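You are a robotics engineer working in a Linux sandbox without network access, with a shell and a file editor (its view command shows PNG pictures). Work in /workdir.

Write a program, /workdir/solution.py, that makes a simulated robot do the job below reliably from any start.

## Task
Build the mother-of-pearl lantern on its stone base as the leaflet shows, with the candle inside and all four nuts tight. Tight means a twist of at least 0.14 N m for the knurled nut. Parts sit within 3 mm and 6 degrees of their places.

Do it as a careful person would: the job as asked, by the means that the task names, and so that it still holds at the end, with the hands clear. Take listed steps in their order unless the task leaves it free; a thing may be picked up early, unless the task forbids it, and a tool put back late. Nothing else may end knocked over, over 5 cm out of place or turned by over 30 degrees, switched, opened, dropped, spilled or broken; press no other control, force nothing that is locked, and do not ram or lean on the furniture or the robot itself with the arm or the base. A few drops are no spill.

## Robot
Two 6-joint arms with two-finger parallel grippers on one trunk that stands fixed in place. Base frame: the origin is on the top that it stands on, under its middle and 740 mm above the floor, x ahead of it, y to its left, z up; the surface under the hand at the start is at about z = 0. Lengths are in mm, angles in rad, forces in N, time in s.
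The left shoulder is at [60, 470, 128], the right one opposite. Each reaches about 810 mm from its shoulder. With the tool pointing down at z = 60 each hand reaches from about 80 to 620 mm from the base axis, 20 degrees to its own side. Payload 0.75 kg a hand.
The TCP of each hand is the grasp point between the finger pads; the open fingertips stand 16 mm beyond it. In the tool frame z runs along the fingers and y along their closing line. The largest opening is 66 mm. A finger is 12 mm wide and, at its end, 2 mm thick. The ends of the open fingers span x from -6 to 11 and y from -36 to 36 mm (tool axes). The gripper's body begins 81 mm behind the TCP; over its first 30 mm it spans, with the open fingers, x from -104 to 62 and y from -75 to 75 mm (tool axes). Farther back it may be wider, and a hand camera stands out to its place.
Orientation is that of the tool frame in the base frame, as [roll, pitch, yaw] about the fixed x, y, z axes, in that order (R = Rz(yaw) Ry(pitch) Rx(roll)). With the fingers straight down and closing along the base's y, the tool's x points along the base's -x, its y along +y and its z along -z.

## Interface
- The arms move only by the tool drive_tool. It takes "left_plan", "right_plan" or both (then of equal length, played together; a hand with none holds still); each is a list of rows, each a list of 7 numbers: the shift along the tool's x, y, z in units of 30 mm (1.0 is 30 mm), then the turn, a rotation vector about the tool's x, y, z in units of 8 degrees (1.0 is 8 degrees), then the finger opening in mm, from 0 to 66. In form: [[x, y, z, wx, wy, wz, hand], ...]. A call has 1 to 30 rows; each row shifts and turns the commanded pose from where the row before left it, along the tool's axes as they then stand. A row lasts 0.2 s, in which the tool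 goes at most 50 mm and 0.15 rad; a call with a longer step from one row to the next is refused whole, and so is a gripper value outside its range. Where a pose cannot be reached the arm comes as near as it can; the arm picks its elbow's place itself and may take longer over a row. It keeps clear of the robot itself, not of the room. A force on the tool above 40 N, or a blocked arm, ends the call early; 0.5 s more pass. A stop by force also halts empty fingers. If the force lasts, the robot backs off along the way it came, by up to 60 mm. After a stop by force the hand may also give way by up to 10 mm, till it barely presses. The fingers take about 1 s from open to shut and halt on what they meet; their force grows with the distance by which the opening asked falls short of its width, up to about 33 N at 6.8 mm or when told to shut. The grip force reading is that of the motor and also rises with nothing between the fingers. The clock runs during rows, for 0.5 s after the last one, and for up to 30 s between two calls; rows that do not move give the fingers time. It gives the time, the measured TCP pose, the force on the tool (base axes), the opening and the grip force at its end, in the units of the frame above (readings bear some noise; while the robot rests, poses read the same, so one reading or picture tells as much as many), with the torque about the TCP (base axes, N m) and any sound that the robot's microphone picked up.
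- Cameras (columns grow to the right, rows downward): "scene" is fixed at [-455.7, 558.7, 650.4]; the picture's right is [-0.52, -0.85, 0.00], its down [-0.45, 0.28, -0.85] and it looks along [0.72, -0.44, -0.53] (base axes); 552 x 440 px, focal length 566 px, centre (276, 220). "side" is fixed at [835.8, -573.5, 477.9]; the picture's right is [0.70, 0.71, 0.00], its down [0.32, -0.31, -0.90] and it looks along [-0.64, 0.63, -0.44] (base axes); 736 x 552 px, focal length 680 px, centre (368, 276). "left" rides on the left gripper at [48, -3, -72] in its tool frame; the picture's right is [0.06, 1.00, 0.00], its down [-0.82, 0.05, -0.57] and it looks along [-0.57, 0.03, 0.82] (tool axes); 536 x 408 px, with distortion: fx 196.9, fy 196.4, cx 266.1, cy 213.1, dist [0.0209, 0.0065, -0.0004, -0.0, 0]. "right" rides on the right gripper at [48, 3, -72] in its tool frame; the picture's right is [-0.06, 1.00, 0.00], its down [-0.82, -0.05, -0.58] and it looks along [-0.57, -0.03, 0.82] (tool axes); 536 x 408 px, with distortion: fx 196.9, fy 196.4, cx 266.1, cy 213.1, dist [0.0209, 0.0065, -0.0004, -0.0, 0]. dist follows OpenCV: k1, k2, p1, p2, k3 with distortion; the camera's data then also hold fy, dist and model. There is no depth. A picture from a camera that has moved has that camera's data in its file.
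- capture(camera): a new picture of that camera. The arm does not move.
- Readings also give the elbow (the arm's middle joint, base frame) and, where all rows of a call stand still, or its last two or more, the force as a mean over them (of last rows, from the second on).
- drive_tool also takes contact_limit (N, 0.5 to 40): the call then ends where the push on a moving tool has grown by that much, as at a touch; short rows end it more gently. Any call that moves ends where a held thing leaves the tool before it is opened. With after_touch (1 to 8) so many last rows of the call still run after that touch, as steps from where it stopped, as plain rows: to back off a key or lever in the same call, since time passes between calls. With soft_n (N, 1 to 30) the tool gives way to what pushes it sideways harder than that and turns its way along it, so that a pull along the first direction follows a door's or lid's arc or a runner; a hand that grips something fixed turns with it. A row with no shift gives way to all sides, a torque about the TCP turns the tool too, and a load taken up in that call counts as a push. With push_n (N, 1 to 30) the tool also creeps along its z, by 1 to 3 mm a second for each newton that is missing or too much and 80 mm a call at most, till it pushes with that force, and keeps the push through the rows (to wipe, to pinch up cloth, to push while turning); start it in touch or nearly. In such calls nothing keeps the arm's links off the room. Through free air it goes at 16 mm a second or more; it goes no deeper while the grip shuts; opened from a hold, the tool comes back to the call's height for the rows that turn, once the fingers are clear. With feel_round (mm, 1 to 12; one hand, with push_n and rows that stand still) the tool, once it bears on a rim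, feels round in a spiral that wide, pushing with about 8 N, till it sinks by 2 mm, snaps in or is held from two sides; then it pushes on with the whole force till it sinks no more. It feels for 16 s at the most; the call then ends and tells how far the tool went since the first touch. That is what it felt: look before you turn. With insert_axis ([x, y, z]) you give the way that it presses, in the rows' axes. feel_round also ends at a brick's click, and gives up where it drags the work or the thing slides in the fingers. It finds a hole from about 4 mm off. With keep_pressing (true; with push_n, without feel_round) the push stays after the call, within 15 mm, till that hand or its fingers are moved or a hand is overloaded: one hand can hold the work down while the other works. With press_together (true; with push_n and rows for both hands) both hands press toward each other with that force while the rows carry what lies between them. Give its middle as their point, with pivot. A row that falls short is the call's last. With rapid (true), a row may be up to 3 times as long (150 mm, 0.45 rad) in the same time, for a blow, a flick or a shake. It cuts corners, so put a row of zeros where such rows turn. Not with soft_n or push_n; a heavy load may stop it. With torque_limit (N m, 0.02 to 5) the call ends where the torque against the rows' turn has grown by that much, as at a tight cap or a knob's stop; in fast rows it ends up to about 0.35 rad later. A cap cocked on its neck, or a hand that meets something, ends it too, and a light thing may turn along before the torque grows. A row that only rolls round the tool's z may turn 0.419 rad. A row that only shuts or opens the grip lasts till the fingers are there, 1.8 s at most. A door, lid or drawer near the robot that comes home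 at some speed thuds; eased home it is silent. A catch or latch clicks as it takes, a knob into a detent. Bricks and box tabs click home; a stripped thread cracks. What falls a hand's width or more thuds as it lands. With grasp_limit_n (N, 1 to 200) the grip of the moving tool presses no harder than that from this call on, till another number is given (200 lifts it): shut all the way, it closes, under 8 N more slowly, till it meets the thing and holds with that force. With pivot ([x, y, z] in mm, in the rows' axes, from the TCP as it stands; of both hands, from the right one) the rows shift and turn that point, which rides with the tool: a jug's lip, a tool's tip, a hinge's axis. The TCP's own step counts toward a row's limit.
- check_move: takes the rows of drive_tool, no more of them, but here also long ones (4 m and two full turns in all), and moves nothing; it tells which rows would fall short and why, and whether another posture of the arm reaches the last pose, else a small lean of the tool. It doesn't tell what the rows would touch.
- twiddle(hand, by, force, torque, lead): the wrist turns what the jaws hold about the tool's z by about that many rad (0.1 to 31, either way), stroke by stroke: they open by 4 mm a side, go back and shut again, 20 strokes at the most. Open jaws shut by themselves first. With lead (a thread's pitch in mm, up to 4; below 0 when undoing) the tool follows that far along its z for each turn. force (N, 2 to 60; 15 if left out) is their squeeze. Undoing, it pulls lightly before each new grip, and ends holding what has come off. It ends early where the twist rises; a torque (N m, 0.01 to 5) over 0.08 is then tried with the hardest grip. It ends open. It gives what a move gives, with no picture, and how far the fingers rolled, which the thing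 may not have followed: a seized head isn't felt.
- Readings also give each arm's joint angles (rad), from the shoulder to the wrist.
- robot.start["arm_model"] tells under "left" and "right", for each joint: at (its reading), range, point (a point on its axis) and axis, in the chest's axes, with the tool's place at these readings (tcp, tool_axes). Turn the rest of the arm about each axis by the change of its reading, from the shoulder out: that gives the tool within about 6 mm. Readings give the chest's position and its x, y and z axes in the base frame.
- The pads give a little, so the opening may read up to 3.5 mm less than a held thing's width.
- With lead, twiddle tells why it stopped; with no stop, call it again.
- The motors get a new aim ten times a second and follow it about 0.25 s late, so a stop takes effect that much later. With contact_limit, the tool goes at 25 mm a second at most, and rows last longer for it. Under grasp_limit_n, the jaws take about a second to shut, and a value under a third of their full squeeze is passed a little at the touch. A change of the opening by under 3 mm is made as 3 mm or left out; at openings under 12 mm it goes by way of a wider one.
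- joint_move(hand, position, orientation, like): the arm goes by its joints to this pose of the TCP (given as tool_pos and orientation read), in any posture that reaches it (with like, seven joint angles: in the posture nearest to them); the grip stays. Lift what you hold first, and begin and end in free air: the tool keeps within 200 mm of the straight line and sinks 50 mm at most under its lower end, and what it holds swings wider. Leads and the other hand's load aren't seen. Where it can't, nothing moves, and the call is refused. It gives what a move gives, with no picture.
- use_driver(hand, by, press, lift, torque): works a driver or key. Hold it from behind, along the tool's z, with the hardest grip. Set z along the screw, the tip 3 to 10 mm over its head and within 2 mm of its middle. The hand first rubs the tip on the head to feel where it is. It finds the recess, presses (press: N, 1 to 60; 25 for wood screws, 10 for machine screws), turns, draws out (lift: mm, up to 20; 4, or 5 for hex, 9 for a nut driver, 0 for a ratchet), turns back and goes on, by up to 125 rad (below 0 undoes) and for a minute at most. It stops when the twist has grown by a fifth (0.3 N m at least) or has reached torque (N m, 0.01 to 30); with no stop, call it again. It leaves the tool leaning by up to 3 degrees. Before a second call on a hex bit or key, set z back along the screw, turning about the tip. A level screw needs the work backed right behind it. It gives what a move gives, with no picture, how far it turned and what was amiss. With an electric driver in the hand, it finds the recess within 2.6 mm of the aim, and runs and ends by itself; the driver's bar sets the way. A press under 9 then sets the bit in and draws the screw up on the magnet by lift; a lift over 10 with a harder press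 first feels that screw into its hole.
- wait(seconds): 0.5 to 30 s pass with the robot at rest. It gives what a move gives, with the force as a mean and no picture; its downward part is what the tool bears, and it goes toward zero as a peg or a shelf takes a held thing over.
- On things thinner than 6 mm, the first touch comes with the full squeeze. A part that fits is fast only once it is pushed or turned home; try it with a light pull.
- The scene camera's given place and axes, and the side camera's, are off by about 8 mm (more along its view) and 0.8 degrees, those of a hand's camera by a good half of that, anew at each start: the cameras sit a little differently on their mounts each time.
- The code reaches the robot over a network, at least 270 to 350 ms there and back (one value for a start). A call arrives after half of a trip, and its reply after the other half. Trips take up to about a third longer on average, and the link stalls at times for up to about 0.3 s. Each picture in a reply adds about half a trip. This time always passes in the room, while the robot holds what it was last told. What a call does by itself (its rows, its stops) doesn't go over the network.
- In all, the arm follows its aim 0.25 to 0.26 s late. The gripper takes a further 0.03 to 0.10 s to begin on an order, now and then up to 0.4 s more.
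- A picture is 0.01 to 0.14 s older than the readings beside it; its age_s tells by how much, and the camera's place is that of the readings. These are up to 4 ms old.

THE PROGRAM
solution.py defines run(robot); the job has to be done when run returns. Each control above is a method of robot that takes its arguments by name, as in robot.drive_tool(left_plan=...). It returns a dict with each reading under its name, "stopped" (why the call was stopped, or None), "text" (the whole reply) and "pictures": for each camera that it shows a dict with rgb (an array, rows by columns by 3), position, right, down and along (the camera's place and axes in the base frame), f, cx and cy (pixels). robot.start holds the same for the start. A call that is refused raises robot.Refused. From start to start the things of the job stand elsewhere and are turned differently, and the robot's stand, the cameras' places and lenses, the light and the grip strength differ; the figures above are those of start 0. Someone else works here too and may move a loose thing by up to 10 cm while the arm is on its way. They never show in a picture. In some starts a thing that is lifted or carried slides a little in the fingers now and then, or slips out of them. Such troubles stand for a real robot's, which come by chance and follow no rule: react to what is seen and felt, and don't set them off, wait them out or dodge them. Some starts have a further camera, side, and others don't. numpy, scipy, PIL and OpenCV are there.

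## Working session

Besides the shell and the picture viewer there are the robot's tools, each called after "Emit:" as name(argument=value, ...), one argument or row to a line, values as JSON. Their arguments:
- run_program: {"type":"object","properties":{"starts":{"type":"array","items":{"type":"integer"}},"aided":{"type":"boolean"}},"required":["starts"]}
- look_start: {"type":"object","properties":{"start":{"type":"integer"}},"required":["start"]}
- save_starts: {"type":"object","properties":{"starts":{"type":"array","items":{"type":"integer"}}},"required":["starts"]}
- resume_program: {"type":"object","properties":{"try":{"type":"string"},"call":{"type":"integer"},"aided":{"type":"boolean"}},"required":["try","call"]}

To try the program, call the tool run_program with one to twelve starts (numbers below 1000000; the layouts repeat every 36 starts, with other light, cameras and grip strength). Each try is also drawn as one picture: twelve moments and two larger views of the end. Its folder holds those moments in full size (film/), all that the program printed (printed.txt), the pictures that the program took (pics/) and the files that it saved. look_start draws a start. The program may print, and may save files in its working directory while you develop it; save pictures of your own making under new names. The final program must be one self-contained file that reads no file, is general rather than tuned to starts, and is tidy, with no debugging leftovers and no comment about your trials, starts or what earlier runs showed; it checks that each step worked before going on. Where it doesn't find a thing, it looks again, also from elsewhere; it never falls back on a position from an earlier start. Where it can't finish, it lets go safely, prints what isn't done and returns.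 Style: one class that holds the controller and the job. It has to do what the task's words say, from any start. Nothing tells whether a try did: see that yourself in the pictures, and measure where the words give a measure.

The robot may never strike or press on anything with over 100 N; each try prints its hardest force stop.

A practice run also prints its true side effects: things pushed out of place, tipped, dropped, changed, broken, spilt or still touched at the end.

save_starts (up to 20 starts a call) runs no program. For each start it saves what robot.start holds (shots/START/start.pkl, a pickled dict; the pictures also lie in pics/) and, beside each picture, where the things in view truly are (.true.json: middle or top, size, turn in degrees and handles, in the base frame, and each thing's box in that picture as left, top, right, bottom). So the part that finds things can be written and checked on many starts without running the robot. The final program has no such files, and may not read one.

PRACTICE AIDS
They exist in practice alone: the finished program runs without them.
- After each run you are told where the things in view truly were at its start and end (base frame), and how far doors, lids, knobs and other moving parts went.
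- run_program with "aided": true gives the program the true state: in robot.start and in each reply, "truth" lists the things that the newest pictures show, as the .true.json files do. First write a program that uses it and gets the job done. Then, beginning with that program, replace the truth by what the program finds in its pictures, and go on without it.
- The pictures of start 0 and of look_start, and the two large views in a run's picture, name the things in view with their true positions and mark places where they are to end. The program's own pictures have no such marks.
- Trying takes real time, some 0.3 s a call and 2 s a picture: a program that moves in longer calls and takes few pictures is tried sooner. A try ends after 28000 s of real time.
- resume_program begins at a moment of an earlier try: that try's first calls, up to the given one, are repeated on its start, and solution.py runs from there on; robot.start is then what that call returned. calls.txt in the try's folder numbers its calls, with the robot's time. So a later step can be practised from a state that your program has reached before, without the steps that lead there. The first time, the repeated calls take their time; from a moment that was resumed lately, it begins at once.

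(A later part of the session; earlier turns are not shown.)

```bash
cd /workdir && cat src/e_seeing.py dev.py lab.py lg.sh mk.py; cat tmp/fake.py
```

```text
    def all(self, kind):
        return [body for body in self.bodies if body.kind == kind]

    def group(self, body):
        """A body with all that stands in it."""
        return [body] + [child for child in self.bodies if child.parent is body]

    def note_at(self, body, station, pose, spread):
        """Notes a thing as resting at a station: on the table, in a slot or in its seat."""
        body.seat, body.gate, body.rank = station.seat, station.gate, station.rank
        body.slack = body.kind == "nut" and station.seat is not None
        if body.slack:
            self.locate(body, self.base, self.place_of(station) @ shift(z=THREAD), [0.3, 0.3, 1.5, 0.5, 0.5, 0])
        elif station.parent:
            self.locate(body, station.parent, pose, [0.7, 0.7, spread, 0.5, 0.5, 1])
        else:
            is_round = len(LOOKS[body.kind][1]) == 1 and abs(pose[2, 2]) > 0.99
            self.locate(body, None, pose, [spread, spread, 0, 0, 0, 0 if is_round else spread * (0.7 + station.rank)])

    def lose(self, body):
        body.last = body.last if body.local is None else self.pose(body)
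        body.parent, body.local, body.seat, body.slack = None, None, None, False

    def revisit(self, view):
        """Puts the estimate of an arm back to where it took a picture."""
        view.arm.joints, view.arm.opening = view.joints, view.opening
        self.age(view.arm)

    def look(self, arm):
        """Takes a picture with a hand and corrects the estimate by all that is known in it."""
        picture = self.robot.capture(camera=arm.side)["pictures"][arm.side]
        view = develop(picture)
        view.arm, view.opening = arm, arm.opening
        view.joints = joints_for(arm.side, camera_pose(picture) @ inv(arm.mount))
        self.revisit(view)
        self.learn_leads(arm)
        arm.travelled = []
        self.fit(view, self.fingers(arm))
        if arm.held and arm.held.kind in PLATES:
            self.fit(view, [arm.held])
        elif arm.held:
            self.fit_held(view, arm.held)
        for body in self.known():
            if body.parent is None:
                self.loosen(body, [0.1, 0.1, 0, 0, 0, 0.03])
                self.fit(view, self.group(body))
        if self.other(arm).held:
            self.fit_held(view, self.other(arm).held)
        self.keep(view)  # DEV
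        return view

    def fit_held(self, view, part):
        """Follows a part that may have slid between the fingers."""
        before, fits = self.belief(), []
        for slide, swing in ((1.0, 1.5), (5, 8)):
            self.believe(before)
            self.loosen(part, [slide, 0.1, slide, 0.2, swing, 0.2], self.pose(part.parent))
            fits.append((self.fit(view, [part]) or 0, self.belief()))
        part.share, best = fits[1] if fits[1][0] > 1.25 * fits[0][0] else fits[0]
        self.believe(best)

    def sightings(self, views, body, rank, rest):
        """The places on the table where a thing, resting in a given way, best explains what is left of some pictures.

        An outline tells little of how a thing on its side is turned, so there is a list of places for each turn.
        """
        found, on_side = [], abs(rest[2, 2]) < 0.99
        members = [(body.form, shift())] + [(child.form, child.local) for child in self.group(body)[1:]]
        turns = np.array(range(0, 360, 30) if on_side else LOOKS[body.kind][1]) * DEG
        if body.last is not None and body.kind not in PARTS:
            turns = step_of(body.last)[5] + np.arange(-40, 41, 20) * DEG
        for view in views:
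            self.revisit(view)
            search = Record(members=members, telling=LOOKS[body.kind][0], to_camera=inv(self.camera(view.arm)),
                            corners=np.vstack([carry(slot, form.corners) for form, slot in members]))
            search.evidence, search.free = unexplained(view, self.scene(view, self.in_sight(view)))
            found += [(worth, pose, view) for worth, pose in best_poses(view, search, rest, turns) if worth > 0.25]
            if sum(worth > 0.7 for worth, _, _ in found) > 1:
                break
        found.sort(key=lambda sighting: -sighting[0])
        return [[Record(station=self.station(body, None, pose @ inv(rest) @ turn @ rest, None, rank=rank), view=view)
                 for _, pose, view in found[:2 if on_side else 5]] for turn in turns_about_z(12 if on_side else 1)]

    def hideouts(self, part):
        """The free seats and slots right under the place where a part was last."""
        if part.kind not in PARTS or part.last is None or self.base.local is None:
            return []
        stations = self.free_seats(part, None, leans=(0,)) + self.free_slots(part, None)
        return [station for station in stations if norm((self.place_of(station) - part.last)[:2, 3]) < 20]

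    def discover(self, views, body):
        """Finds a thing in some pictures, at that one of its likely places which their edges bear out best."""
        now, guesses = [(arm, arm.joints, arm.opening) for arm in self.arms.values()], []
        if views:
            guesses += [[Record(station=station, view=views[0])] for station in self.hideouts(body)]
            for rank, rest in RESTS[body.kind][:1 if body.last is None else None]:
                guesses += self.sightings(views, body, rank, rest)
        before, best = self.belief(), None
        for alike in guesses:
            for guess in alike:
                self.believe(before)
                self.note_at(body, guess.station, self.place_of(guess.station), 1 if guess.station.parent else 6)
                shares = []
                for view in [guess.view] + [view for view in views if view is not guess.view]:
                    self.revisit(view)
                    shares.append(self.fit(view, [body] if body.parent else self.group(body)))
                merit = np.median([share for share in shares if share is not None] or [0])
                if merit > 0.3 and (body.parent or (shares[0] or 0) > 0.3):
                    if not best or merit > best.merit:
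                        best = Record(merit=merit, station=guess.station, belief=self.belief())
                        self.note("discover", body.name, self.pose(body)[:3, 3].round(), self.pose(body)[:3, 2].round(2), "rank", body.rank, [round(float(s), 2) for s in shares if s])  # DEV
                    break
        if best:
            self.note_at(body, best.station, self.place_of(best.station), 0)
        else:
            body.seat, body.slack = None, False
        self.believe(best.belief if best else before)
        for arm, joints, opening in now:
            arm.joints, arm.opening = joints, opening
        return bool(best)

    def look_from(self, arm, tool):
        """The view from a pose, as a list that is empty if the hand does not get there."""
        try:
            self.call_on(arm)
            self.travel(arm, tool, 66)
        except Trouble as trouble:
            print(f"A view is left out: {trouble}.")
            return []
        return [self.look(arm)]

    def survey(self, again=False):
        """Looks over the whole table with both hands, from other poses each time, and finds what is not known."""
        views = []
        for arm in self.arms.values():
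            for place in SURVEY:
                place = place + again * self.rng.uniform([-50, 0, 0, -5, -60], [0, 15, 20, 5, 60])
                views += self.look_from(arm, outward_pose(arm.side, *place))
        for body in self.bodies:
            if body.local is None:
                self.discover(views, body)

    def vantage(self, arm, point, asides, dips, distances, rate, rooms):
        """The best rated pose from which a hand's camera looks at a point and that keeps some (pack, room) pairs clear."""
        homeward, options = np.arctan2(*(point[:2] - SHOULDERS[arm.side][:2])[::-1]), []
        for aside, dip, distance, roll in itertools.product(asides, dips, distances, range(0, 360, 30)):
            sight = shift(*point) @ spin(2, homeward + aside * DEG) @ spin(1, (90 + dip) * DEG)
            tool = sight @ spin(2, roll * DEG) @ shift(z=-distance) @ spin(1, 18 * DEG) @ shift(*-arm.mount[:3, 3])
            joints = joints_for(arm.side, tool)
            if np.minimum(joints - JOINT_LOW, JOINT_HIGH - joints).min() > 0.15:
                options.append((rate(distance, sight[:3, 2]) + 25 * norm(joints[3:] - arm.joints[3:]), tool))
        hand = self.hand(arm, 66)
        for _, tool in sorted(options, key=lambda option: option[0]):
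            if carry(tool, hand.corners)[:, 2].min() > 45 and all(clearance(hand, tool, world, room) >= room for world, room in rooms):
                return tool
        return None

    def inspect(self, body, distance):
        """Views of a thing's place from up to three sides, from about some distance."""
        point = carry(body.last if body.local is None else self.pose(body), body.form.centre)
        arm = min(self.arms.values(), key=lambda arm: norm(point[:2] - SHOULDERS[arm.side][:2]))
        rooms, views = [(self.obstacles(), 25)], []
        for aside in (-75, 0, 75):
            tool = self.vantage(arm, point, aside + np.array([-30, 0, 30]), (45, 60, 75), distance * np.array([1, 1.2, 1.5, 1.9, 2.4]),
                                lambda away, sight: 2 * away + 100 * abs(sight[2] + 0.87), rooms)
            views += [] if tool is None else self.look_from(arm, tool)
        return views

    def find_again(self, body):
        """Looks for a lost thing around its last place, and then everywhere; a close look tells how a part rests."""
        if body.last is None or not self.discover(self.inspect(body, 280), body):
            self.survey(again=True)
        if body.local is not None and body.kind in PARTS:
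            last, views = body.last, self.inspect(body, 130 + body.form.radius)
            if views:
                self.lose(body)
                self.discover(views, body)
                body.last = last
        if body.local is None:
            raise Trouble(f"the {body.kind} is not to be seen")


# ---- development only ----
import pickle as _pickle, time as _time, os as _os, traceback as _tb
np.set_printoptions(suppress=True, linewidth=200, precision=2)
class _Recorder:
    def __init__(self, robot):
        self._r = robot; self.Refused = robot.Refused; self.start = robot.start; self.calls = []; self.n0 = 0
    def __getattr__(self, name):
        def call(**kw):
            try:
                out = getattr(self._r, name)(**kw)
            except self.Refused as e:
                self.calls.append((name, kw, 'REFUSED ' + str(e))); raise
            slim = dict(out); slim['pictures'] = {c: {k: v for k, v in p.items() if k != 'rgb'} for c, p in out.get('pictures', {}).items()}
            self.calls.append((name, kw, slim))
            return out
        return call
_moves = []
def _n(s): return s.robot.n0 + len(s.robot.calls)
def _note(s, *a): print('%4d' % _n(s), *a, flush=True)
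def _trace(s, view, bodies, edges, match, share):
    if not hasattr(view, 'marks'): view.marks = {}
    view.marks[getattr(bodies[0], 'name', 'f')] = (edges.places, match.support, share)
def _keep(s, view):
    im = cv2.resize(np.clip(view.rgb[:, :, ::-1], 0, 255).astype(np.uint8), None, fx=2, fy=2, interpolation=cv2.INTER_CUBIC)
    for places, support, share in getattr(view, 'marks', {}).values():
        for (u, v), g in zip(places, support):
            col = (255, 0, 255) if share < 0.25 else (0, 255, 0) if g > 0.3 else (0, 200, 255) if g > 0.1 else (0, 0, 255)
            cv2.circle(im, (int(((u + .5) * 2 - .5) * 16), int(((v + .5) * 2 - .5) * 16)), 18, col, -1, cv2.LINE_AA, 4)
    cv2.imwrite('o%04d.jpg' % _n(s), im, [cv2.IMWRITE_JPEG_QUALITY, 80])
def _tally(s, arm, start, path, learn):
    _moves.append(dict(n=_n(s), side=arm.side, start=start, path=np.array(path), end=arm.joints, aim=arm.aim, way=arm.way, leads=arm.leads.copy(), learn=learn, held=arm.held and arm.held.kind))
def _show(s, T):
    d = step_of(T); return '(%.1f %.1f %.1f | %.1f %.1f %.1f)' % (*d[:3], *(d[3:] / DEG))
def _describe(s, h):
    s.note('LEAVE' if h.arm.held else 'TAKE', (h.arm.held or h.station.part).name, h.arm.side, 'tilt %.0f' % np.degrees(np.arctan2(h.grasp.tool[0, 2], -h.grasp.tool[2, 2])),
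           '%s seat %s q %s cost %.1f drop %d' % (s.place_of(h.station)[:3, 3].round(), h.station.seat, s.joints_to(h.arm, s.place_of(h.station) @ h.like @ h.grasp.tool).round(2), h.cost, h.drop))
def _checkpoint(s, kind):
    d = {k: v for k, v in s.__dict__.items() if k != 'robot'}
    _pickle.dump(d, open('ck%04d.pkl' % _n(s), 'wb'))
for _k, _v in dict(note=_note, trace=_trace, keep=_keep, tally=_tally, show=_show, describe=_describe, checkpoint=_checkpoint).items(): setattr(LanternBuilder, _k, _v)
def _resume(robot, path):
    s = LanternBuilder.__new__(LanternBuilder); s.__dict__.update(_pickle.load(open(path, 'rb'))); s.robot = robot
    robot.n0 = int(path[-8:-4])
    for b in s.bodies: b.form = SHAPES[b.kind]; b.__dict__.setdefault('slack', False); b.__dict__.setdefault('rank', 0)
    s.__dict__.setdefault('stands', []); s.__dict__.setdefault('setbacks', 0)
    return s
_run = run
def main(robot): _run(robot)
def run(robot):
    rec = _Recorder(robot)
    try:
        main(rec)
    except Exception:
        print(_tb.format_exc()[-400:])
    finally:
        _pickle.dump((robot.start, rec.calls), open('calls.pkl', 'wb')); _pickle.dump(_moves, open('moves.pkl', 'wb'))
        print('calls', len(rec.calls), 'cpu %.0f' % _time.process_time(), ' ' * 1500)
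import os; os.environ['OPENBLAS_NUM_THREADS']='1'
import sys; sys.path.insert(0,'/workdir')
import types
core=types.ModuleType('core'); sys.modules['core']=core
exec(compile(open('/workdir/core.py').read(),'/workdir/core.py','exec'),core.__dict__); exec(compile(open('/workdir/dev.py').read(),'/workdir/dev.py','exec'),core.__dict__)
from core import *
import time,pickle,glob,json
from util import *
class Lab(LanternBuilder):
    def __init__(s,start): super().__init__(Record(start=start,n0=0,calls=[]))
    def view(s,side,pic,opening=66):
        arm=s.arms[side]; v=develop(pic); v.arm=arm
        v.joints=joints_for(side,camera_pose(pic)@inv(arm.mount)); v.opening=opening; s.revisit(v); return v
    def keep(s,view): pass
    def checkpoint(s,kind): pass
def overlay(view,scale=2):
    im=cv2.resize(np.clip(view.rgb[:,:,::-1],0,255).astype(np.uint8),None,fx=scale,fy=scale,interpolation=cv2.INTER_CUBIC)
    for places,support,share in getattr(view,'marks',{}).values():
        for (u,v),g in zip(places,support):
            col=(255,0,255) if share<0.25 else (0,255,0) if g>0.3 else (0,200,255) if g>0.1 else (0,0,255)
            cv2.circle(im,(int(((u+.5)*scale-.5)*16),int(((v+.5)*scale-.5)*16)),18,col,-1,cv2.LINE_AA,4)
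    return im
def start_of(n): return pickle.load(open(f'/workdir/shots/{n}/start.pkl','rb'))
def truth(n):
    T={}
    for f in glob.glob(f'/workdir/shots/{n%36}/pics/*.true.json'):
        for t in json.load(open(f))['things']: T[(t['name'],*t['centre'])]=t
    return list(T.values())
def picture(cs,n):
    side,p=list(cs[n-1][2]['pictures'].items())[0]; p=dict(p); p['rgb']=cv2.imread(p['file'])[:,:,::-1].copy(); return side,p
def restore(run,n):
    """the builder as of the last checkpoint before call n"""
    f=[f for f in sorted(glob.glob(f'/workdir/runs/{run}/ck*.pkl')) if int(f[-8:-4])<n][-1]
    L=Lab.__new__(Lab); L.__dict__.update(pickle.load(open(f,'rb'))); L.robot=Record(n0=n,calls=[])
    for b in L.bodies: b.form=SHAPES[b.kind]; b.__dict__.setdefault('rank',0)
    L.__dict__.setdefault('stands', []); L.__dict__.setdefault('setbacks', 0)
    return L
def opening_at(cs,n,side):
    for c in cs[:n][::-1]:
        if isinstance(c[2],dict) and side+'_opening' in c[2]: return c[2][side+'_opening']
    return 66.
#!/bin/bash
# lg.sh run from to [width]
grep -v "^Setback" runs/$1/printed.txt | awk -v a=$2 -v b=$3 '$1+0>=a && $1+0<=b' | grep -v "roll -2.70" | cut -c1-${4:-125}
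"""mk.py [dev|final] [extra file]: joins src/*.py into solution.py"""
import sys,glob,re
mode=sys.argv[1] if len(sys.argv)>1 else 'dev'
src=''.join(open(f).read() for f in sorted(glob.glob('/workdir/src/[a-z]_*.py')))
if mode=='final':
    src=''.join(l for l in src.splitlines(True) if not l.rstrip().endswith('# DEV'))
    open('/workdir/solution.py','w').write(src)
else:
    open('/workdir/core.py','w').write(src)
    if mode=='dev':
        extra=''.join(open(f).read() for f in sys.argv[2:])
        open('/workdir/solution.py','w').write(src+open('/workdir/dev.py').read()+extra)
import sys; sys.path[:0]=['/workdir']
from lab import *
class Fake(Lab):
    def follow(s,arm,path,opening=None,learn=True):
        arm.joints=path[-1]; arm.opening=arm.opening if opening is None else opening; s.rows+=len(path)
    def set_grip(s,arm,o): arm.opening=o or s.width; s.reading={arm.side+'_finger_force':0}
    def look(s,arm):
        for b in s.bodies: b.share=0.7
    def restate(s,arm): pass
    def catch_thread(s,arm,seat): arm.joints=np.r_[arm.joints[:5],2.7]; return True
    def roll(s,arm,w,*a,**k): arm.joints=np.r_[arm.joints[:5],w]; return w>0
    def firm_up(s,arm):
        for n in s.all("nut"):
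            if n.slack: n.local=PARTS["nut"].seats[n.seat]
        return 0.3
    def take(s,h): s.width=h.grasp.width; super().take(h)
    def note(s,*a):
        if a[0] in('TAKE','LEAVE','TROUBLE'):
            s.moves_+=1
            if a[0]=='TROUBLE': pickle.dump({k:v for k,v in s.__dict__.items() if k!='robot'},open('/workdir/tmp/stuck%s.pkl'%s.key,'wb')); raise SystemError(a[1])
            if s.verbose: print(*a)
            elif a[0]=='LEAVE' and a[1].startswith('nut') and s.key=='x': print(*a)
            elif a[0]=='LEAVE': s.log.append(a[1][:5].strip()+a[2][0].upper()+a[3][5:]+('' if 'seat None' not in a[4] else '*')+('' if a[4].endswith('drop 0') else 'd'+a[4].split()[-1]))
def sim(lay,verbose,key):
    L=Fake(start_of(0)); L.key=key; L.verbose=verbose; L.rows=L.moves_=0; L.log=[]
    for b in L.bodies:
        if b.name in lay: b.local=lay[b.name]
    for a in L.arms.values(): a.joints=joints_for(a.side,outward_pose(a.side,*PARKED))
    t=time.time()
    try: L.make_room(); L.build(); r='ok'
    except (RuntimeError,SystemError) as e: r=str(e)
    return '%s moves %d rows %d %.0fs\n   '%(r,L.moves_,L.rows,time.time()-t)+' '.join(L.log)
if __name__=='__main__':
    lays=pickle.load(open('/workdir/tmp/layouts.pkl','rb'))
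    for k,lay in lays.items():
        if len(sys.argv)==1 or k.split('start')[1] in sys.argv[1:]: print(k,lay['base 1'][:2,3].round(),sim(lay,len(sys.argv)==2,k.split('start')[1]),flush=True)
```

```bash
cd /workdir && diff tmp/src_018/b_shapes.py src/b_shapes.py; diff tmp/src_018/g_planning.py src/g_planning.py; diff tmp/src_018/h_handling.py src/h_handling.py
```

```text
167a168
> STAND = shape(prism(rectangle(140, 140), 0, 14, ANY))  # what the frame lies on at first
183c184,201
< RESTS = {kind: [shift()] for kind in SHAPES} | {"frame": [shift(z=14)]}
---
> 
> 
> def lying(radius, length, slope=0.0):
>     """A part on its side, its middle over the origin; the slope is that of its axis, up from the rim of its foot."""
>     return shift(-length / 2 * np.cos(slope), 0, radius * np.cos(slope)) @ spin(1, np.pi / 2 - slope)
> 
> 
> # The ways in which a thing may rest on the table, each with its rank: how many quarter turns it is from upright.
> RESTS = {kind: [(0, shift())] for kind in SHAPES} | {
>     "frame": [(0, shift(z=14)), (0, shift())],
>     "nut": [(0, shift()), (1, lying(11, 21.6)), (1, lying(7, 21.6, 22.6 * DEG)), (2, shift(z=21.6) @ spin(1, np.pi))],
>     "cup": [(0, shift()), (1, lying(23, 20))],
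>     "candle": [(0, shift()), (1, lying(18, 40))],
>     "post": [(0, shift()), (1, lying(11, 104))],
>     "panel": [(2, shift(0, 20, 2) @ spin(0, np.pi / 2))],
>     "pane": [(2, shift(0, 29, 2) @ spin(0, np.pi / 2))],
> }
> ON_END = {"panel": lying(36, 40), "pane": lying(36, 58)}
191d208
< 
234c251
< def grasps(point, width, tilts, gap=7.0, ahead=2.0, beyond=0.0):
---
> def grasps(point, width, tilts, gap=7.0, ahead=2.0, beyond=0.0, axes=shift()):
236,237c253,254
<     return [Record(tool=shift(*point) @ spin(1, np.pi - tilt * DEG) @ shift(-ahead, 0, -beyond), width=width,
<                    opening=min(width + 2 * gap, 66.0), cost=cost) for tilt, cost in tilts.items()]
---
>     return [Record(tool=axes @ shift(*point) @ spin(1, np.pi - tilt * DEG) @ shift(-ahead, 0, -beyond), width=width,
>                    opening=min(width + 2 * gap, 66.0), cost=cost, give=0) for tilt, cost in tilts.items()]
249c266
< LEAST_TWIST, AMPLE_TWIST = 0.20, 0.26  # N m as read: the wrist's friction comes on top of the 0.14 N m that are asked
---
> LEAST_TWIST, AMPLE_TWIST = 0.18, 0.25  # N m as read: the wrist's friction comes on top of the 0.14 N m that are asked
251a269
> TIPPING = {-132: 0.0, -60: 0.5, -45: 0.0, -30: 0.0, 30: 0.0, 45: 0.0, 60: 0.5, 90: 0.0, 132: 0.0}
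262,263c280,283
<     "panel": Record(grasps=grasps((0, 0, 42), 4, {0: 0, -6: 0.1, 12: 0.3, 24: 0.6, 36: 1.5, 48: 2.5}, 8), likes=turns_about_z(2),
<                     seats=[turn @ shift(0, 44, DECK) for turn in turns_about_z(4)], gate=POST_TOP - DECK, guide="post", drop=30),
---
>     "panel": Record(grasps=[grasp for tilt in (0, -6, 12, 24, 36, 48)
>                             for grasp in grasps((min(tilt * 0.7, 10), 0, 42), 4, {tilt: abs(tilt) / 30}, 8)],
>                     likes=turns_about_z(2), seats=[turn @ shift(0, 44, DECK) for turn in turns_about_z(4)],
>                     gate=POST_TOP - DECK, guide="post", drop=48),
285a306,316
> 
> # Grasps by which a fallen part is turned on the table or tipped up; a plate goes by its edges onto its end first.
> TIPPING_GRASPS = {
>     "cup": grasps((0, 0, 11), 46, TIPPING, beyond=6),
>     "candle": grasps((0, 0, 24), 36, TIPPING, beyond=6),
>     "post": grasps((0, 0, 72), 22, TIPPING, beyond=11),
>     "nut": grasps((0, 0, 12), 22, TIPPING, beyond=11)
>     + grasps((0, 0, 0), 21.6, {0: 1.0}, beyond=9, axes=shift(z=10.8) @ spin(0, np.pi / 2)),
> } | {kind: grasps((-22, 0, height - 12), 4, {45: 0}, 8, beyond=6)
>      + grasps((0, 0, 52), height, TIPPING, beyond=17, axes=inv(ON_END[kind]) @ spin(2, np.pi / 2))
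>      for kind, height in (("panel", 40), ("pane", 58))}
5c5
<     def station(part, parent, local, world, gate=0.0, seat=None, lean=shift(), cost=0.0):
---
>     def station(part, parent, local, world, gate=0.0, seat=None, rank=0, lean=shift(), cost=0.0):
8c8
<                       seat=seat, lean=lean, cost=cost, holds={})
---
>                       seat=seat, rank=rank, lean=lean, cost=cost, holds={})
17,20c17,20
<     def is_free(self, parent, local, but):
<         point = (self.pose(parent) @ local)[:3, 3]
<         return all(norm(self.pose(body)[:3, 3] - point) > 12 for body in self.known()
<                    if body is not but and (body.kind == but.kind or body.kind in PLATES))
---
>     def is_free(self, parent, local, part):
>         point = carry(self.pose(parent) @ local, part.form.centre)
>         return all(norm(carry(self.pose(body), body.form.centre) - point) > 20 for body in self.known()
>                    if body is not part and (body.kind == part.kind or body.kind in PLATES))
30c30
<             if tool[2, 2] < -0.45:
---
>             if tool[2, 2] < -0.45 + 0.1 * grasp.give and abs(tool[2, 1]) < 0.2:
33c33
<                 if spare.min() > 0:
---
>                 if spare.min() > -0.06 * grasp.give:
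36a37
>         least = 1 - 2 * grasp.give
41c42,43
<             if tool[2, 2] > -0.9 and clearance(FOREARM_PACK, forearm, station.world, 15) < 15:
---
>             if carry(tool, hand.corners)[:, 2].min() < least - 0.5 or (
>                     tool[2, 2] > -0.9 and clearance(FOREARM_PACK, forearm, station.world, 15) < 15):
44c46
<                 room = 8 if carry(tool, hand.corners)[:, 2].min() > 0.5 else 0
---
>                 room = 8
46,48c48,51
<                     room = clearance(hand, shift(z=z) @ tool, station.world, room) if room > 1 else room
<                 total = station.cost + cost + (8 - room) ** 2 / 16 + drop / 4
<                 if room > 1 and (not best or total < best.cost):
---
>                     room = clearance(hand, shift(z=z) @ tool, station.world, room) if room > least else room
>                 roomy = station.cost + cost + drop / 6
>                 total = roomy + (8 - room) ** 2 / 16
>                 if room > least and (not best or total < best.cost):
50c53
<                 if room >= 8:
---
>                 if best and best.cost <= roomy:
60c63,64
<         choice = PARTS[station.part.kind].grasps + SPARE_GRASPS[station.part.kind] * awkward
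---
>         kind = station.part.kind
>         choice = TIPPING_GRASPS[kind] if station.rank else PARTS[kind].grasps + SPARE_GRASPS[kind] * awkward
69c73
<             for tip in (0, -1, 1) if awkward else (0,):
---
>             for tip in (0, -1, 1) if awkward and not part.rank else (0,):
71c75,76
<                 takes += self.holds_at(self.station(part, None, self.pose(part), world, part.gate, None, lean, 1.5 * abs(tip)), awkward)
---
>                 takes += self.holds_at(self.station(part, None, self.pose(part), world, part.gate, None, part.rank, lean,
>                                                     1.5 * abs(tip)), awkward)
75c80,83
<         """Of some holds that take a part, the cheapest that can also leave it at one of some stations."""
---
>         """Of some holds that take a part, the cheapest that can also leave it at one of some stations.
> 
>         After setbacks chance has a say, so that the same move is not tried over and over.
>         """
77c85,86
<         moves = [Record(take=take, leave=leave, cost=6 + take.grasp.cost + take.cost + leave.cost) for take, leave in pairs if leave]
---
>         moves = [Record(take=take, leave=leave, cost=6 + take.grasp.cost + take.cost + leave.cost
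>                         + self.rng.uniform(0, max(self.setbacks - 1, 0))) for take, leave in pairs if leave]
80c89
<     def free_seats(self, part, world):
---
>     def free_seats(self, part, world, leans=(0, 2, 4, 6, 8)):
83c92
<         return [self.station(part, self.base, local, world, rules.gate, seat, spin(1, -lean * DEG), lean / 3)
---
>         return [self.station(part, self.base, local, world, rules.gate, seat, 0, spin(1, -lean * DEG), lean / 3)
85c94
<                 for lean in ((0, 2, 4, 6, 8) if part.kind == "nut" else (0,))]
---
>                 for lean in (leans if part.kind == "nut" else (0,))]
87,94c96,104
<     def slot_stops(self, part, world):
<         """Where a plate can wait upright: in the lantern on a panel, or in a rack."""
<         for panel in self.all("panel"):
<             if panel.seat is not None and self.is_free(self.base, PARTS["pane"].seats[panel.seat], part):
<                 yield [self.station(part, self.base, PARTS["pane"].seats[panel.seat], world, PARTS["pane"].gate)]
<         for rack in self.all("panel rack") + self.all("pane rack"):
<             yield [self.station(part, rack, slot, world, RACK_DEPTH) for slot in rack_slots(rack.kind)
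<                    if self.is_free(rack, slot, part)]
---
>     def free_slots(self, part, world, rank=0):
>         """Where a plate or a post can wait: in a rack, and an upright plate also on a panel in the lantern."""
>         rules, racks = PARTS["pane"], [rack for rack in self.known() if rack.kind in RACKS]
>         places = [(self.base, rules.seats[panel.seat], rules.gate) for panel in self.all("panel")
>                   if panel.seat is not None and part.kind in PLATES and not rank]
>         places += [(rack, slot @ ON_END[part.kind] if rank else slot, RACK_DEPTH) for rack in racks for slot in rack_slots(rack.kind)
>                    if part.kind in (("post",) if rack.kind == "post rack" else PLATES)]
>         return [self.station(part, parent, local, world, gate, rank=rank) for parent, local, gate in places
>                 if self.is_free(parent, local, part)]
97,98c107,108
<         """The obstacles as they will be once the lantern stands."""
<         return self.obstacles(part, [Record(kind="lantern", form=FINISHED, parent=self.base, local=shift())])
---
>         """The obstacles as they will be once the lantern stands and the frame has left its stand."""
>         return self.obstacles(part, [Record(kind="lantern", form=FINISHED, parent=self.base, local=shift()), *self.stands])
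100c110
<     def table_stops(self, part):
---
>     def table_stops(self, part, rest, rank):
104c114
<         size = norm(part.form.corners[:, :2], axis=1).max()
---
>         size = norm(carry(rest, part.form.corners)[:, :2], axis=1).max()
113,114c123,131
<             yield [self.station(part, None, shift(*spot) @ turn, world)
<                    for turn in turns_about_z(12)[:max(12 // len(PARTS[part.kind].likes), 1)]]
---
>             yield [self.station(part, None, shift(*spot) @ turn @ rest, world, rank=rank)
>                    for turn in turns_about_z(12)[:12 if rank else max(12 // len(PARTS[part.kind].likes), 1)]]
> 
>     def stops(self, part, world, rank):
>         """Batches of places where a part can wait in a posture of some rank."""
>         rest = dict(RESTS[part.kind]).get(rank)
>         if rest is None:
>             return [[slot] for slot in self.free_slots(part, world, rank)]
>         return list(itertools.islice(self.table_stops(part, rest, rank), 8 if rank else 26))
117c134
<         """The first move of the cheapest way from some holds to a free seat, by way of a stop if need be."""
---
>         """The first move of the cheapest way from some holds to a free seat, by way of stops if need be."""
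119,123c136,148
<         seats = self.free_seats(part, world)
<         best = None if part.regrip else self.cheapest_move(takes, seats)
<         places = self.slot_stops(part, world) if part.kind in PLATES else self.table_stops(part)
<         for count, stops in enumerate(() if best and best.cost < 13 else places):
<             if count > (5 if best else 25):
---
>         goals = self.free_seats(part, world)
>         best = None if part.regrip else self.cheapest_move(takes, goals)
>         for rank in range(part.rank + 1):
>             batches = [] if best and best.cost < 13 else self.stops(part, world, rank)
>             for count, stops in enumerate(batches):
>                 if best and count > (12 if part.kind in PLATES else 2 if rank else 5):
>                     break
>                 for stop in stops:
>                     first = self.cheapest_move(takes, [stop])
>                     onward = first and self.cheapest_move(self.holds_at(stop), goals)
>                     if onward and (not best or first.cost + onward.cost < best.cost):
>                         best = Record(take=first.take, leave=first.leave, cost=first.cost + onward.cost)
>             if best:
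125,129c150
<             for stop in stops:
<                 first = self.cheapest_move(takes, [stop])
<                 onward = first and self.cheapest_move(self.holds_at(stop), seats)
<                 if onward and (not best or first.cost + onward.cost < best.cost):
<                     best = Record(take=first.take, leave=first.leave, cost=first.cost + onward.cost)
---
>             goals = sum(batches[:8], [])
141a163,168
> 
>     def next_leave(self, arm):
>         """Where the held part can go with the grasp as it truly is; a little less room and reach will do for that."""
>         part = arm.held
>         hold = Record(arm=arm, cost=0, grasp=Record(tool=inv(part.local), width=part.width, opening=part.width + 14, cost=0, give=1))
>         return self.plan(part, [hold]) or self.cheapest_move([hold], sum(self.stops(part, self.obstacles(part), part.rank), []))
4,5c4,5
<     def confirm(self, view, part):
<         """Checks in a picture that a part, or what it stands in, is where it was, and else finds it again."""
---
>     def confirm(self, part):
>         """Checks by the last picture that a part, or what it stands in, is where it was."""
7,10c7,9
<         if (thing.share or 0) < 0.3:
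<             self.lose(thing)
<             self.find_again(thing, [view])
<             raise Trouble(f"the {thing.kind} was not where it had been")
---
>         if max(thing.share or 0, part.share or 0) < (0.6 if part.kind == "nut" else 0.3):
>             self.lose(part if thing is self.base else thing)
>             raise Trouble(f"the {thing.kind} is not where it was")
25c24,26
<         self.confirm(self.look(arm), part)
---
>         self.look(arm)
>         self.note("confirm", part.share, (part.parent or part).share)  # DEV
>         self.confirm(part)
51,55d51
<     def held_as_is(self, arm):
<         """The hold that a hand has on its part."""
<         part = arm.held
<         return Record(arm=arm, cost=0, grasp=Record(tool=inv(part.local), width=part.width, opening=part.width + 14, cost=0))
< 
57c53,85
<         """Lowers the held part to its place and lets go of it."""
---
>         """Brings the held part to its place and lets go of it."""
>         arm, station, part = hold.arm, hold.station, hold.arm.held
>         if part.kind == "nut" and station.seat is not None:
>             self.wind_back(hold)
>         above = shift(z=station.rise) @ self.place_of(station) @ hold.like @ inv(part.local)
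>         self.call_on(arm)
>         self.travel(arm, above)
>         arm.clear_above = above[2, 3]
>         eyes = [arm] + (self.watch(arm, station.rise) if part.kind in PLATES and station.parent is self.base else [])
>         for eye in eyes:
>             self.look(eye)
>         self.lower(hold, eyes)
>         arm.held, part.regrip = None, False
>         self.set_grip(arm, min(part.width + (10 if station.gate else 30), 66))
>         self.note_at(part, station, self.place_of(station) @ hold.like, 1.5 + hold.drop / 3)
>         self.withdraw(arm, arm.clear_above)
>         shares = []
>         for eye in eyes:
>             self.look(eye)
>             shares.append(part.share or 0)
>             self.note("left", self.show(inv(self.place_of(station) @ hold.like) @ self.pose(part)), "share %.2f" % (part.share or 0))  # DEV
>         height = (self.pose(part) - self.place_of(station))[2, 3]
>         if max(shares) < 0.28:
>             self.lose(part)
>             raise Trouble(f"the {part.kind} is not where it was left")
>         if height > 3 and not part.slack:
>             part.seat = None
>             raise Trouble(f"the {part.kind} is stuck {height:.0f} mm above its place")
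>         if height < 0 and station.parent:
>             part.local = shift(z=-height) @ part.local
> 
>     def lower(self, hold, eyes):
>         """Lines the held part up over its place and lowers it, wiggling it through the opening where it catches."""
59,60c87
<         part, gate = arm.held, station.gate
<         foot = part.form.corners[part.form.corners[:, 2] < 0.1]
---
>         part, gate, grip = arm.held, station.gate, arm.held.local
65,67d91
<         def tool(height):
<             return shift(z=height) @ goal() @ inv(grip)
< 
69c93,96
<             return inv(goal()) @ self.pose(part)
---
>             """How far each corner of the part's foot is from its place."""
>             corners = carry(goal(), part.form.corners)
>             foot = corners[:, 2] < corners[:, 2].min() + 0.5
>             return (carry(self.pose(part), part.form.corners) - corners)[foot]
72a100
>             tool = shift(z=height) @ goal() @ inv(grip)
74c102
<                 self.wiggle(arm, tool(height), wiggle, 1.5 * DEG)
---
>                 self.wiggle(arm, tool, wiggle, 1.5 * DEG)
76c104
<                 self.glide(arm, tool(height), **options)
---
>                 self.glide(arm, tool, **options)
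79,80c107,108
<             self.note("  wiggle" if wiggle else "  to", "%.1f:" % height, self.show(miss()), "share %.2f" % (part.share or 0), self.show(grip @ inv(part.local)))  # DEV
<             return carry(miss(), foot)[:, 2].max()
---
>             self.note("  wiggle" if wiggle else "  to", "%.1f:" % height, self.show(inv(goal()) @ self.pose(part)), "share %.2f" % (part.share or 0), self.show(grip @ inv(part.local)))  # DEV
>             return miss()[:, 2].max()
85,93d112
<         grip = part.local
<         if part.kind == "nut":
<             self.wind_back(hold)
<         self.call_on(arm)
<         self.travel(arm, tool(station.rise))
<         arm.clear_above = tool(station.rise)[2, 3]
<         eyes = [arm] + (self.watch(arm, station.rise) if part.kind in PLATES and station.parent is self.base else [])
<         for eye in eyes:
<             self.look(eye)
96c115
<             if norm(step_of(inv(hold.grasp.tool) @ inv(part.local)) * [1, 1, 1, 60, 60, 60]) > 4:
---
>             if norm(step_of(inv(hold.grasp.tool) @ inv(part.local)) * [1, 1, 1, 60, 60, 60]) > 4 + 4 * (part.kind == "pane"):
101c120
<                 if norm(miss()[:2, 3]) < 1.2 or not gate:
---
>                 if norm(miss()[:, :2].mean(0)) < 1.2 or not gate:
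105c124
<                 break
---
>                 return
109c128
<                     break
---
>                     return
113,116c132,134
<                 if all(enter(*step) for step in steps + [(end, end + 4, 1.5 if steps else 2.5 + attempt)]):
<                     break
<                 if hold.drop and miss()[2, 3] < 30:
<                     break
---
>                 last = 12 if part.kind in PLATES and len(steps) > 1 else 6 if part.kind in PLATES else 4
>                 if all(enter(*step) for step in steps + [(end, end + last, 1.5 if steps else 2.5 + attempt)]):
>                     return
118,133c136,137
<         else:
<             part.regrip = True
<             raise Trouble(f"the {part.kind} does not go in")
<         arm.held, part.seat, part.gate, part.regrip = None, station.seat, gate, False
<         self.set_grip(arm, min(part.width + (10 if gate else 30), 66))
<         if part.kind == "nut" and gate:
<             part.slack = True
<             self.locate(part, self.base, self.place_of(station) @ shift(z=THREAD), [0.3, 0.3, 1, 0.5, 0.5, 0])
<         elif gate:
<             self.locate(part, station.parent, goal(), [0.7, 0.7, 0.5 + hold.drop / 2, 0.5, 0.5, 1])
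<         else:
<             self.stand(part, goal(), 1.5, 1.5)
<         self.withdraw(arm, arm.clear_above)
<         for eye in eyes:
<             self.look(eye)
<             self.note("left", self.show(miss()), "share %.2f" % (part.share or 0))  # DEV
---
>         part.regrip = True
>         raise Trouble(f"the {part.kind} does not go in")
182c186,190
<             self.glide(arm, shift(z=7) @ self.pose(arm), 3, learn=False)
---
>             try:
>                 self.glide(arm, shift(z=7) @ self.pose(arm), 3, learn=False)
>             except Trouble:
>                 if not arm.held:
>                     raise
187c195
<             if offset[2] < THREAD + 3 and norm(offset[:2]) < 4.5:
---
>             if offset[2] < THREAD + 3 and norm(offset[:2]) < 7:
193,195c201,203
<         """Turns the wrist on in small steps, till the twist is ample or the pads slip; gives whether the nut is tight."""
<         twists = []
<         while len(twists) < 14 and arm.aim[5] < JOINT_HIGH[5]:
---
>         """Turns the wrist on in small steps, till the twist is ample or the pads have slipped; gives the highest twist."""
>         twists, highest = [], 0.0
>         while len(twists) < 14 and arm.aim[5] < JOINT_HIGH[5] and highest < AMPLE_TWIST:
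198,200c206,207
<             if len(twists) > 2 and np.mean(twists[-3:]) > AMPLE_TWIST:
<                 return True
<         return len(twists) > 4 and np.mean(twists[-5:]) > LEAST_TWIST
---
>             highest = max(highest, sum(twists[-4:]) / 4)
>         return highest
222c229,230
<         for _ in range(12):
---
>         wanted = LEAST_TWIST + 0.04
>         for _ in range(14):
235c243
<             tight = self.roll(arm, STROKE, 0.2 if height() > 1.6 else 0.07, torque_limit=0.12) and self.firm_up(arm)
---
>             twist = self.roll(arm, STROKE, 0.2 if height() > 1.6 else 0.07, torque_limit=0.12) and self.firm_up(arm)
241c249
<             if tight and height() < 2:
---
>             if twist > wanted and height() < 2.5:
243c251
<                 self.note("  tight at %.1f" % height(), "base", self.show(self.base.local))  # DEV
---
>                 self.note("  tight at %.1f, twist %.3f" % (height(), twist), "base", self.show(self.base.local))  # DEV
244a253,254
>             if twist > LEAST_TWIST:
>                 wanted = max(wanted - 0.02, LEAST_TWIST)
256a267,268
>         self.stands = [Record(kind="stand", form=STAND, parent=None, local=shift(z=-14) @ frame.local)
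>                        for frame in self.all("frame") if frame.local is not None]
271c283
<         urgent = [part for part in undone if part.regrip or part.slack]
---
>         urgent = [part for part in undone if part.regrip or part.slack or part.rank]
288c300
<                 move = self.plan(arm.held, [self.held_as_is(arm)])
---
>                 move = self.next_leave(arm)
313c325
<                 patience -= 3
---
>                 patience, self.setbacks = patience - 3, self.setbacks + 1
315c327
<                 fewest, patience = len(self.undone()), PATIENCE
---
>                 fewest, patience, self.setbacks = len(self.undone()), PATIENCE, 0
331,333c343,347
<     builder.start()
<     builder.build()
<     builder.finish()
---
>     try:
>         builder.start()
>         builder.build()
>     finally:
>         builder.finish()
```

```bash
cd /workdir && ls runs | tr '\n' ' '; for r in runs/018_* runs/021_*; do echo $r; grep -E "LEAVE panel" $r/printed.txt | awk '{print $1,$4,$5,$7,$(NF-2),$NF}' | tr '\n' ';'; echo; done
```

```text
003_start0 004_start0 005_start0 006_start0 007_start0 008_start0 009_start1 009_start10 009_start12 009_start15 009_start18 009_start2 009_start23 009_start29 009_start3 009_start5 009_start7 009_start9 010_start0 011_start0 011_start7 012_start0 012_start7 013_start0 013_start1 013_start2 013_start7 014_start0 014_start1 014_start2 015_start10 015_start12 015_start15 015_start18 015_start2 015_start7 016_start7 017_start7 018_start36 018_start39 018_start40 018_start41 018_start42 018_start44 018_start45 018_start47 018_start48 018_start49 018_start51 018_start58 019_start49 020_start49 021_start73 021_start74 021_start75 021_start79 021_start82 021_start86 021_start88 021_start89 021_start90 021_start91 021_start92 021_start93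 runs/018_start36
270 4 left -0 3.9 10;304 3 left -6 4.2 6;339 2 left 12 5.0 8;374 1 left 25 0.2 0;456 1 right -0 3.8 10;
runs/018_start39
367 2 left 22 0.3 0;393 2 left 24 0.3 0;413 2 left 23 0.3 0;433 2 left 24 0.3 0;453 2 left 23 0.3 0;473 2 left 23 8.1 16;521 3 left 35 2.2 0;586 3 left 37 2.5 0;651 3 left 37 2.4 0;725 3 left 37 2.4 0;790 3 left 37 2.5 0;855 3 left 38 2.4 0;926 3 left 37 2.5 0;
runs/018_start40
263 4 left 23 0.2 0;285 4 left 24 0.2 0;307 4 left 23 0.2 0;329 4 left 23 0.2 0;351 4 left 23 0.2 0;371 4 left 23 0.2 0;395 4 left 25 0.2 0;421 4 left 24 7.8 16;462 1 left 36 2.7 0;519 1 right -5 4.0 6;553 3 left 23 1.5 0;591 3 right -7 4.4 6;625 2 left 23 1.3 0;666 2 right -7 5.1 6;
runs/018_start41
289 1 left -7 4.6 8;321 2 left -0 3.9 10;355 3 left 12 5.0 8;390 4 left 24 0.1 0;451 4 left 26 1.2 0;489 4 right -0 4.1 12;
runs/018_start42
262 1 left -1 3.9 10;294 2 left -6 5.0 4;327 3 left 23 0.0 0;388 3 left 23 0.0 0;433 3 right -6 4.3 6;468 4 left -1 0.2 0;502 4 right -7 4.4 6;
runs/018_start44
281 1 left 24 3.1 0;301 1 left 13 5.0 8;338 4 left -6 4.2 6;374 3 left 13 5.9 10;408 2 left 35 2.2 0;447 2 right 1 4.0 10;
runs/018_start45
297 4 left -7 4.8 6;349 3 left 13 5.5 10;390 1 left 23 0.1 0;426 1 right -5 4.0 4;458 2 left 25 0.8 0;494 2 right -7 5.1 6;
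runs/018_start47
266 4 left -6 4.5 4;299 3 left -6 4.7 4;332 1 left 23 0.3 0;376 1 left 27 2.1 0;460 1 right -6 4.0 4;495 2 left -1 0.3 0;532 2 right -6 4.2 6;
runs/018_start48
213 4 left -7 4.0 4;248 3 left -6 3.7 4;289 2 left -6 3.7 4;325 1 left -7 4.6 6;
runs/018_start49
298 4 left -6 3.8 4;331 3 left -0 3.9 10;365 2 left 11 5.6 6;525 1 left 36 2.2 0;590 1 left 36 2.3 0;658 1 left 38 2.6 0;697 1 right -0 4.3 10;
runs/018_start51
209 4 left 1 4.3 12;249 3 left -6 3.7 4;282 2 left 11 8.2 30;318 1 left 23 0.2 0;352 1 right -1 4.4 10;
runs/018_start58
301 4 left -6 5.3 2;344 3 left 13 5.4 10;383 2 left 23 8.0 14;420 1 left 13 0.1 0;458 1 right -6 4.2 6;
runs/021_start73
266 1 left 35 7.1 22;315 1 left 40 7.8 24;389 1 left 44 0.6 0;421 1 right 37 7.6 26;483 1 right 40 0.3 0;509 2 left 35 7.0 24;553 2 left 40 7.8 26;621 2 left 45 0.8 0;644 2 left 36 7.3 24;714 2 left 38 0.5 0;744 1 right 35 7.3 22;791 1 right 39 8.1 24;856 1 right 43 0.4 0;881 3 left 35 6.9 24;952 3 left 40 0.6 0;
runs/021_start74
234 4 left 0 2.9 12;266 3 left -6 4.0 6;300 1 left 23 5.6 20;340 2 left -0 0.2 0;374 2 right -7 3.1 6;
runs/021_start75
298 1 right 23 6.0 20;332 2 right 36 7.6 26;365 3 left 47 7.3 24;428 3 left 52 1.9 0;498 3 left 55 2.5 0;571 3 left 56 2.4 0;658 3 right -7 3.5 6;692 4 left 35 1.5 0;728 4 right -6 3.0 6;
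runs/021_start79
260 4 left 23 0.3 0;280 4 left 23 0.3 0;300 4 left 23 0.3 0;320 4 left 23 0.3 0;340 4 left 23 0.3 0;360 4 left 23 0.3 0;382 4 left 23 0.3 0;402 4 left 25 7.3 20;441 1 left 35 8.0 22;505 1 left 38 2.6 0;543 1 right -6 3.0 6;575 2 left 48 7.8 24;622 2 left 53 8.0 26;667 2 left 57 8.0 24;709 2 left 60 7.7 22;733 2 left 63 7.4 20;760 2 left 67 7.6 20;
runs/021_start82

runs/021_start86
255 2 right 23 5.9 18;295 3 left 37 7.7 26;333 1 right -0 2.5 10;368 4 left 37 2.0 0;406 4 right -7 3.3 6;
runs/021_start88
232 4 left -0 2.7 12;264 3 left -0 3.1 12;298 2 left 12 5.6 20;332 1 left 36 7.8 24;396 1 left 37 2.0 0;439 1 right 1 3.6 12;
runs/021_start89
260 4 left -6 2.9 4;293 3 left 0 3.1 10;327 2 left 25 6.1 20;361 1 left 36 7.3 24;
runs/021_start90
232 4 left -6 2.7 8;266 3 left -6 2.8 8;298 2 left -6 3.0 6;333 1 left -6 3.0 6;
runs/021_start91
300 1 right 36 7.5 20;306 1 right 22 4.5 6;347 2 left 34 7.5 22;416 2 left 37 2.2 0;460 2 right -5 2.7 8;497 3 left 47 8.2 28;574 3 left 51 1.9 0;645 3 left 54 2.0 0;670 3 left 60 2.1 0;742 3 left 62 2.2 0;805 3 left 68 2.4 0;
runs/021_start92
267 4 left -0 2.8 10;307 3 left -6 2.8 6;325 3 left -4 3.4 4;366 2 left 12 3.9 4;404 1 left 34 7.5 24;440 1 right -6 2.7 8;446 1 right -3 2.6 12;
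runs/021_start93
258 4 left -6 3.2 4;294 3 left -0 3.4 10;328 2 left 25 5.9 20;365 1 left 36 7.7 24;441 1 left 39 2.2 0;492 1 right -1 4.1 10;498 1 right 1 3.5 8;
```

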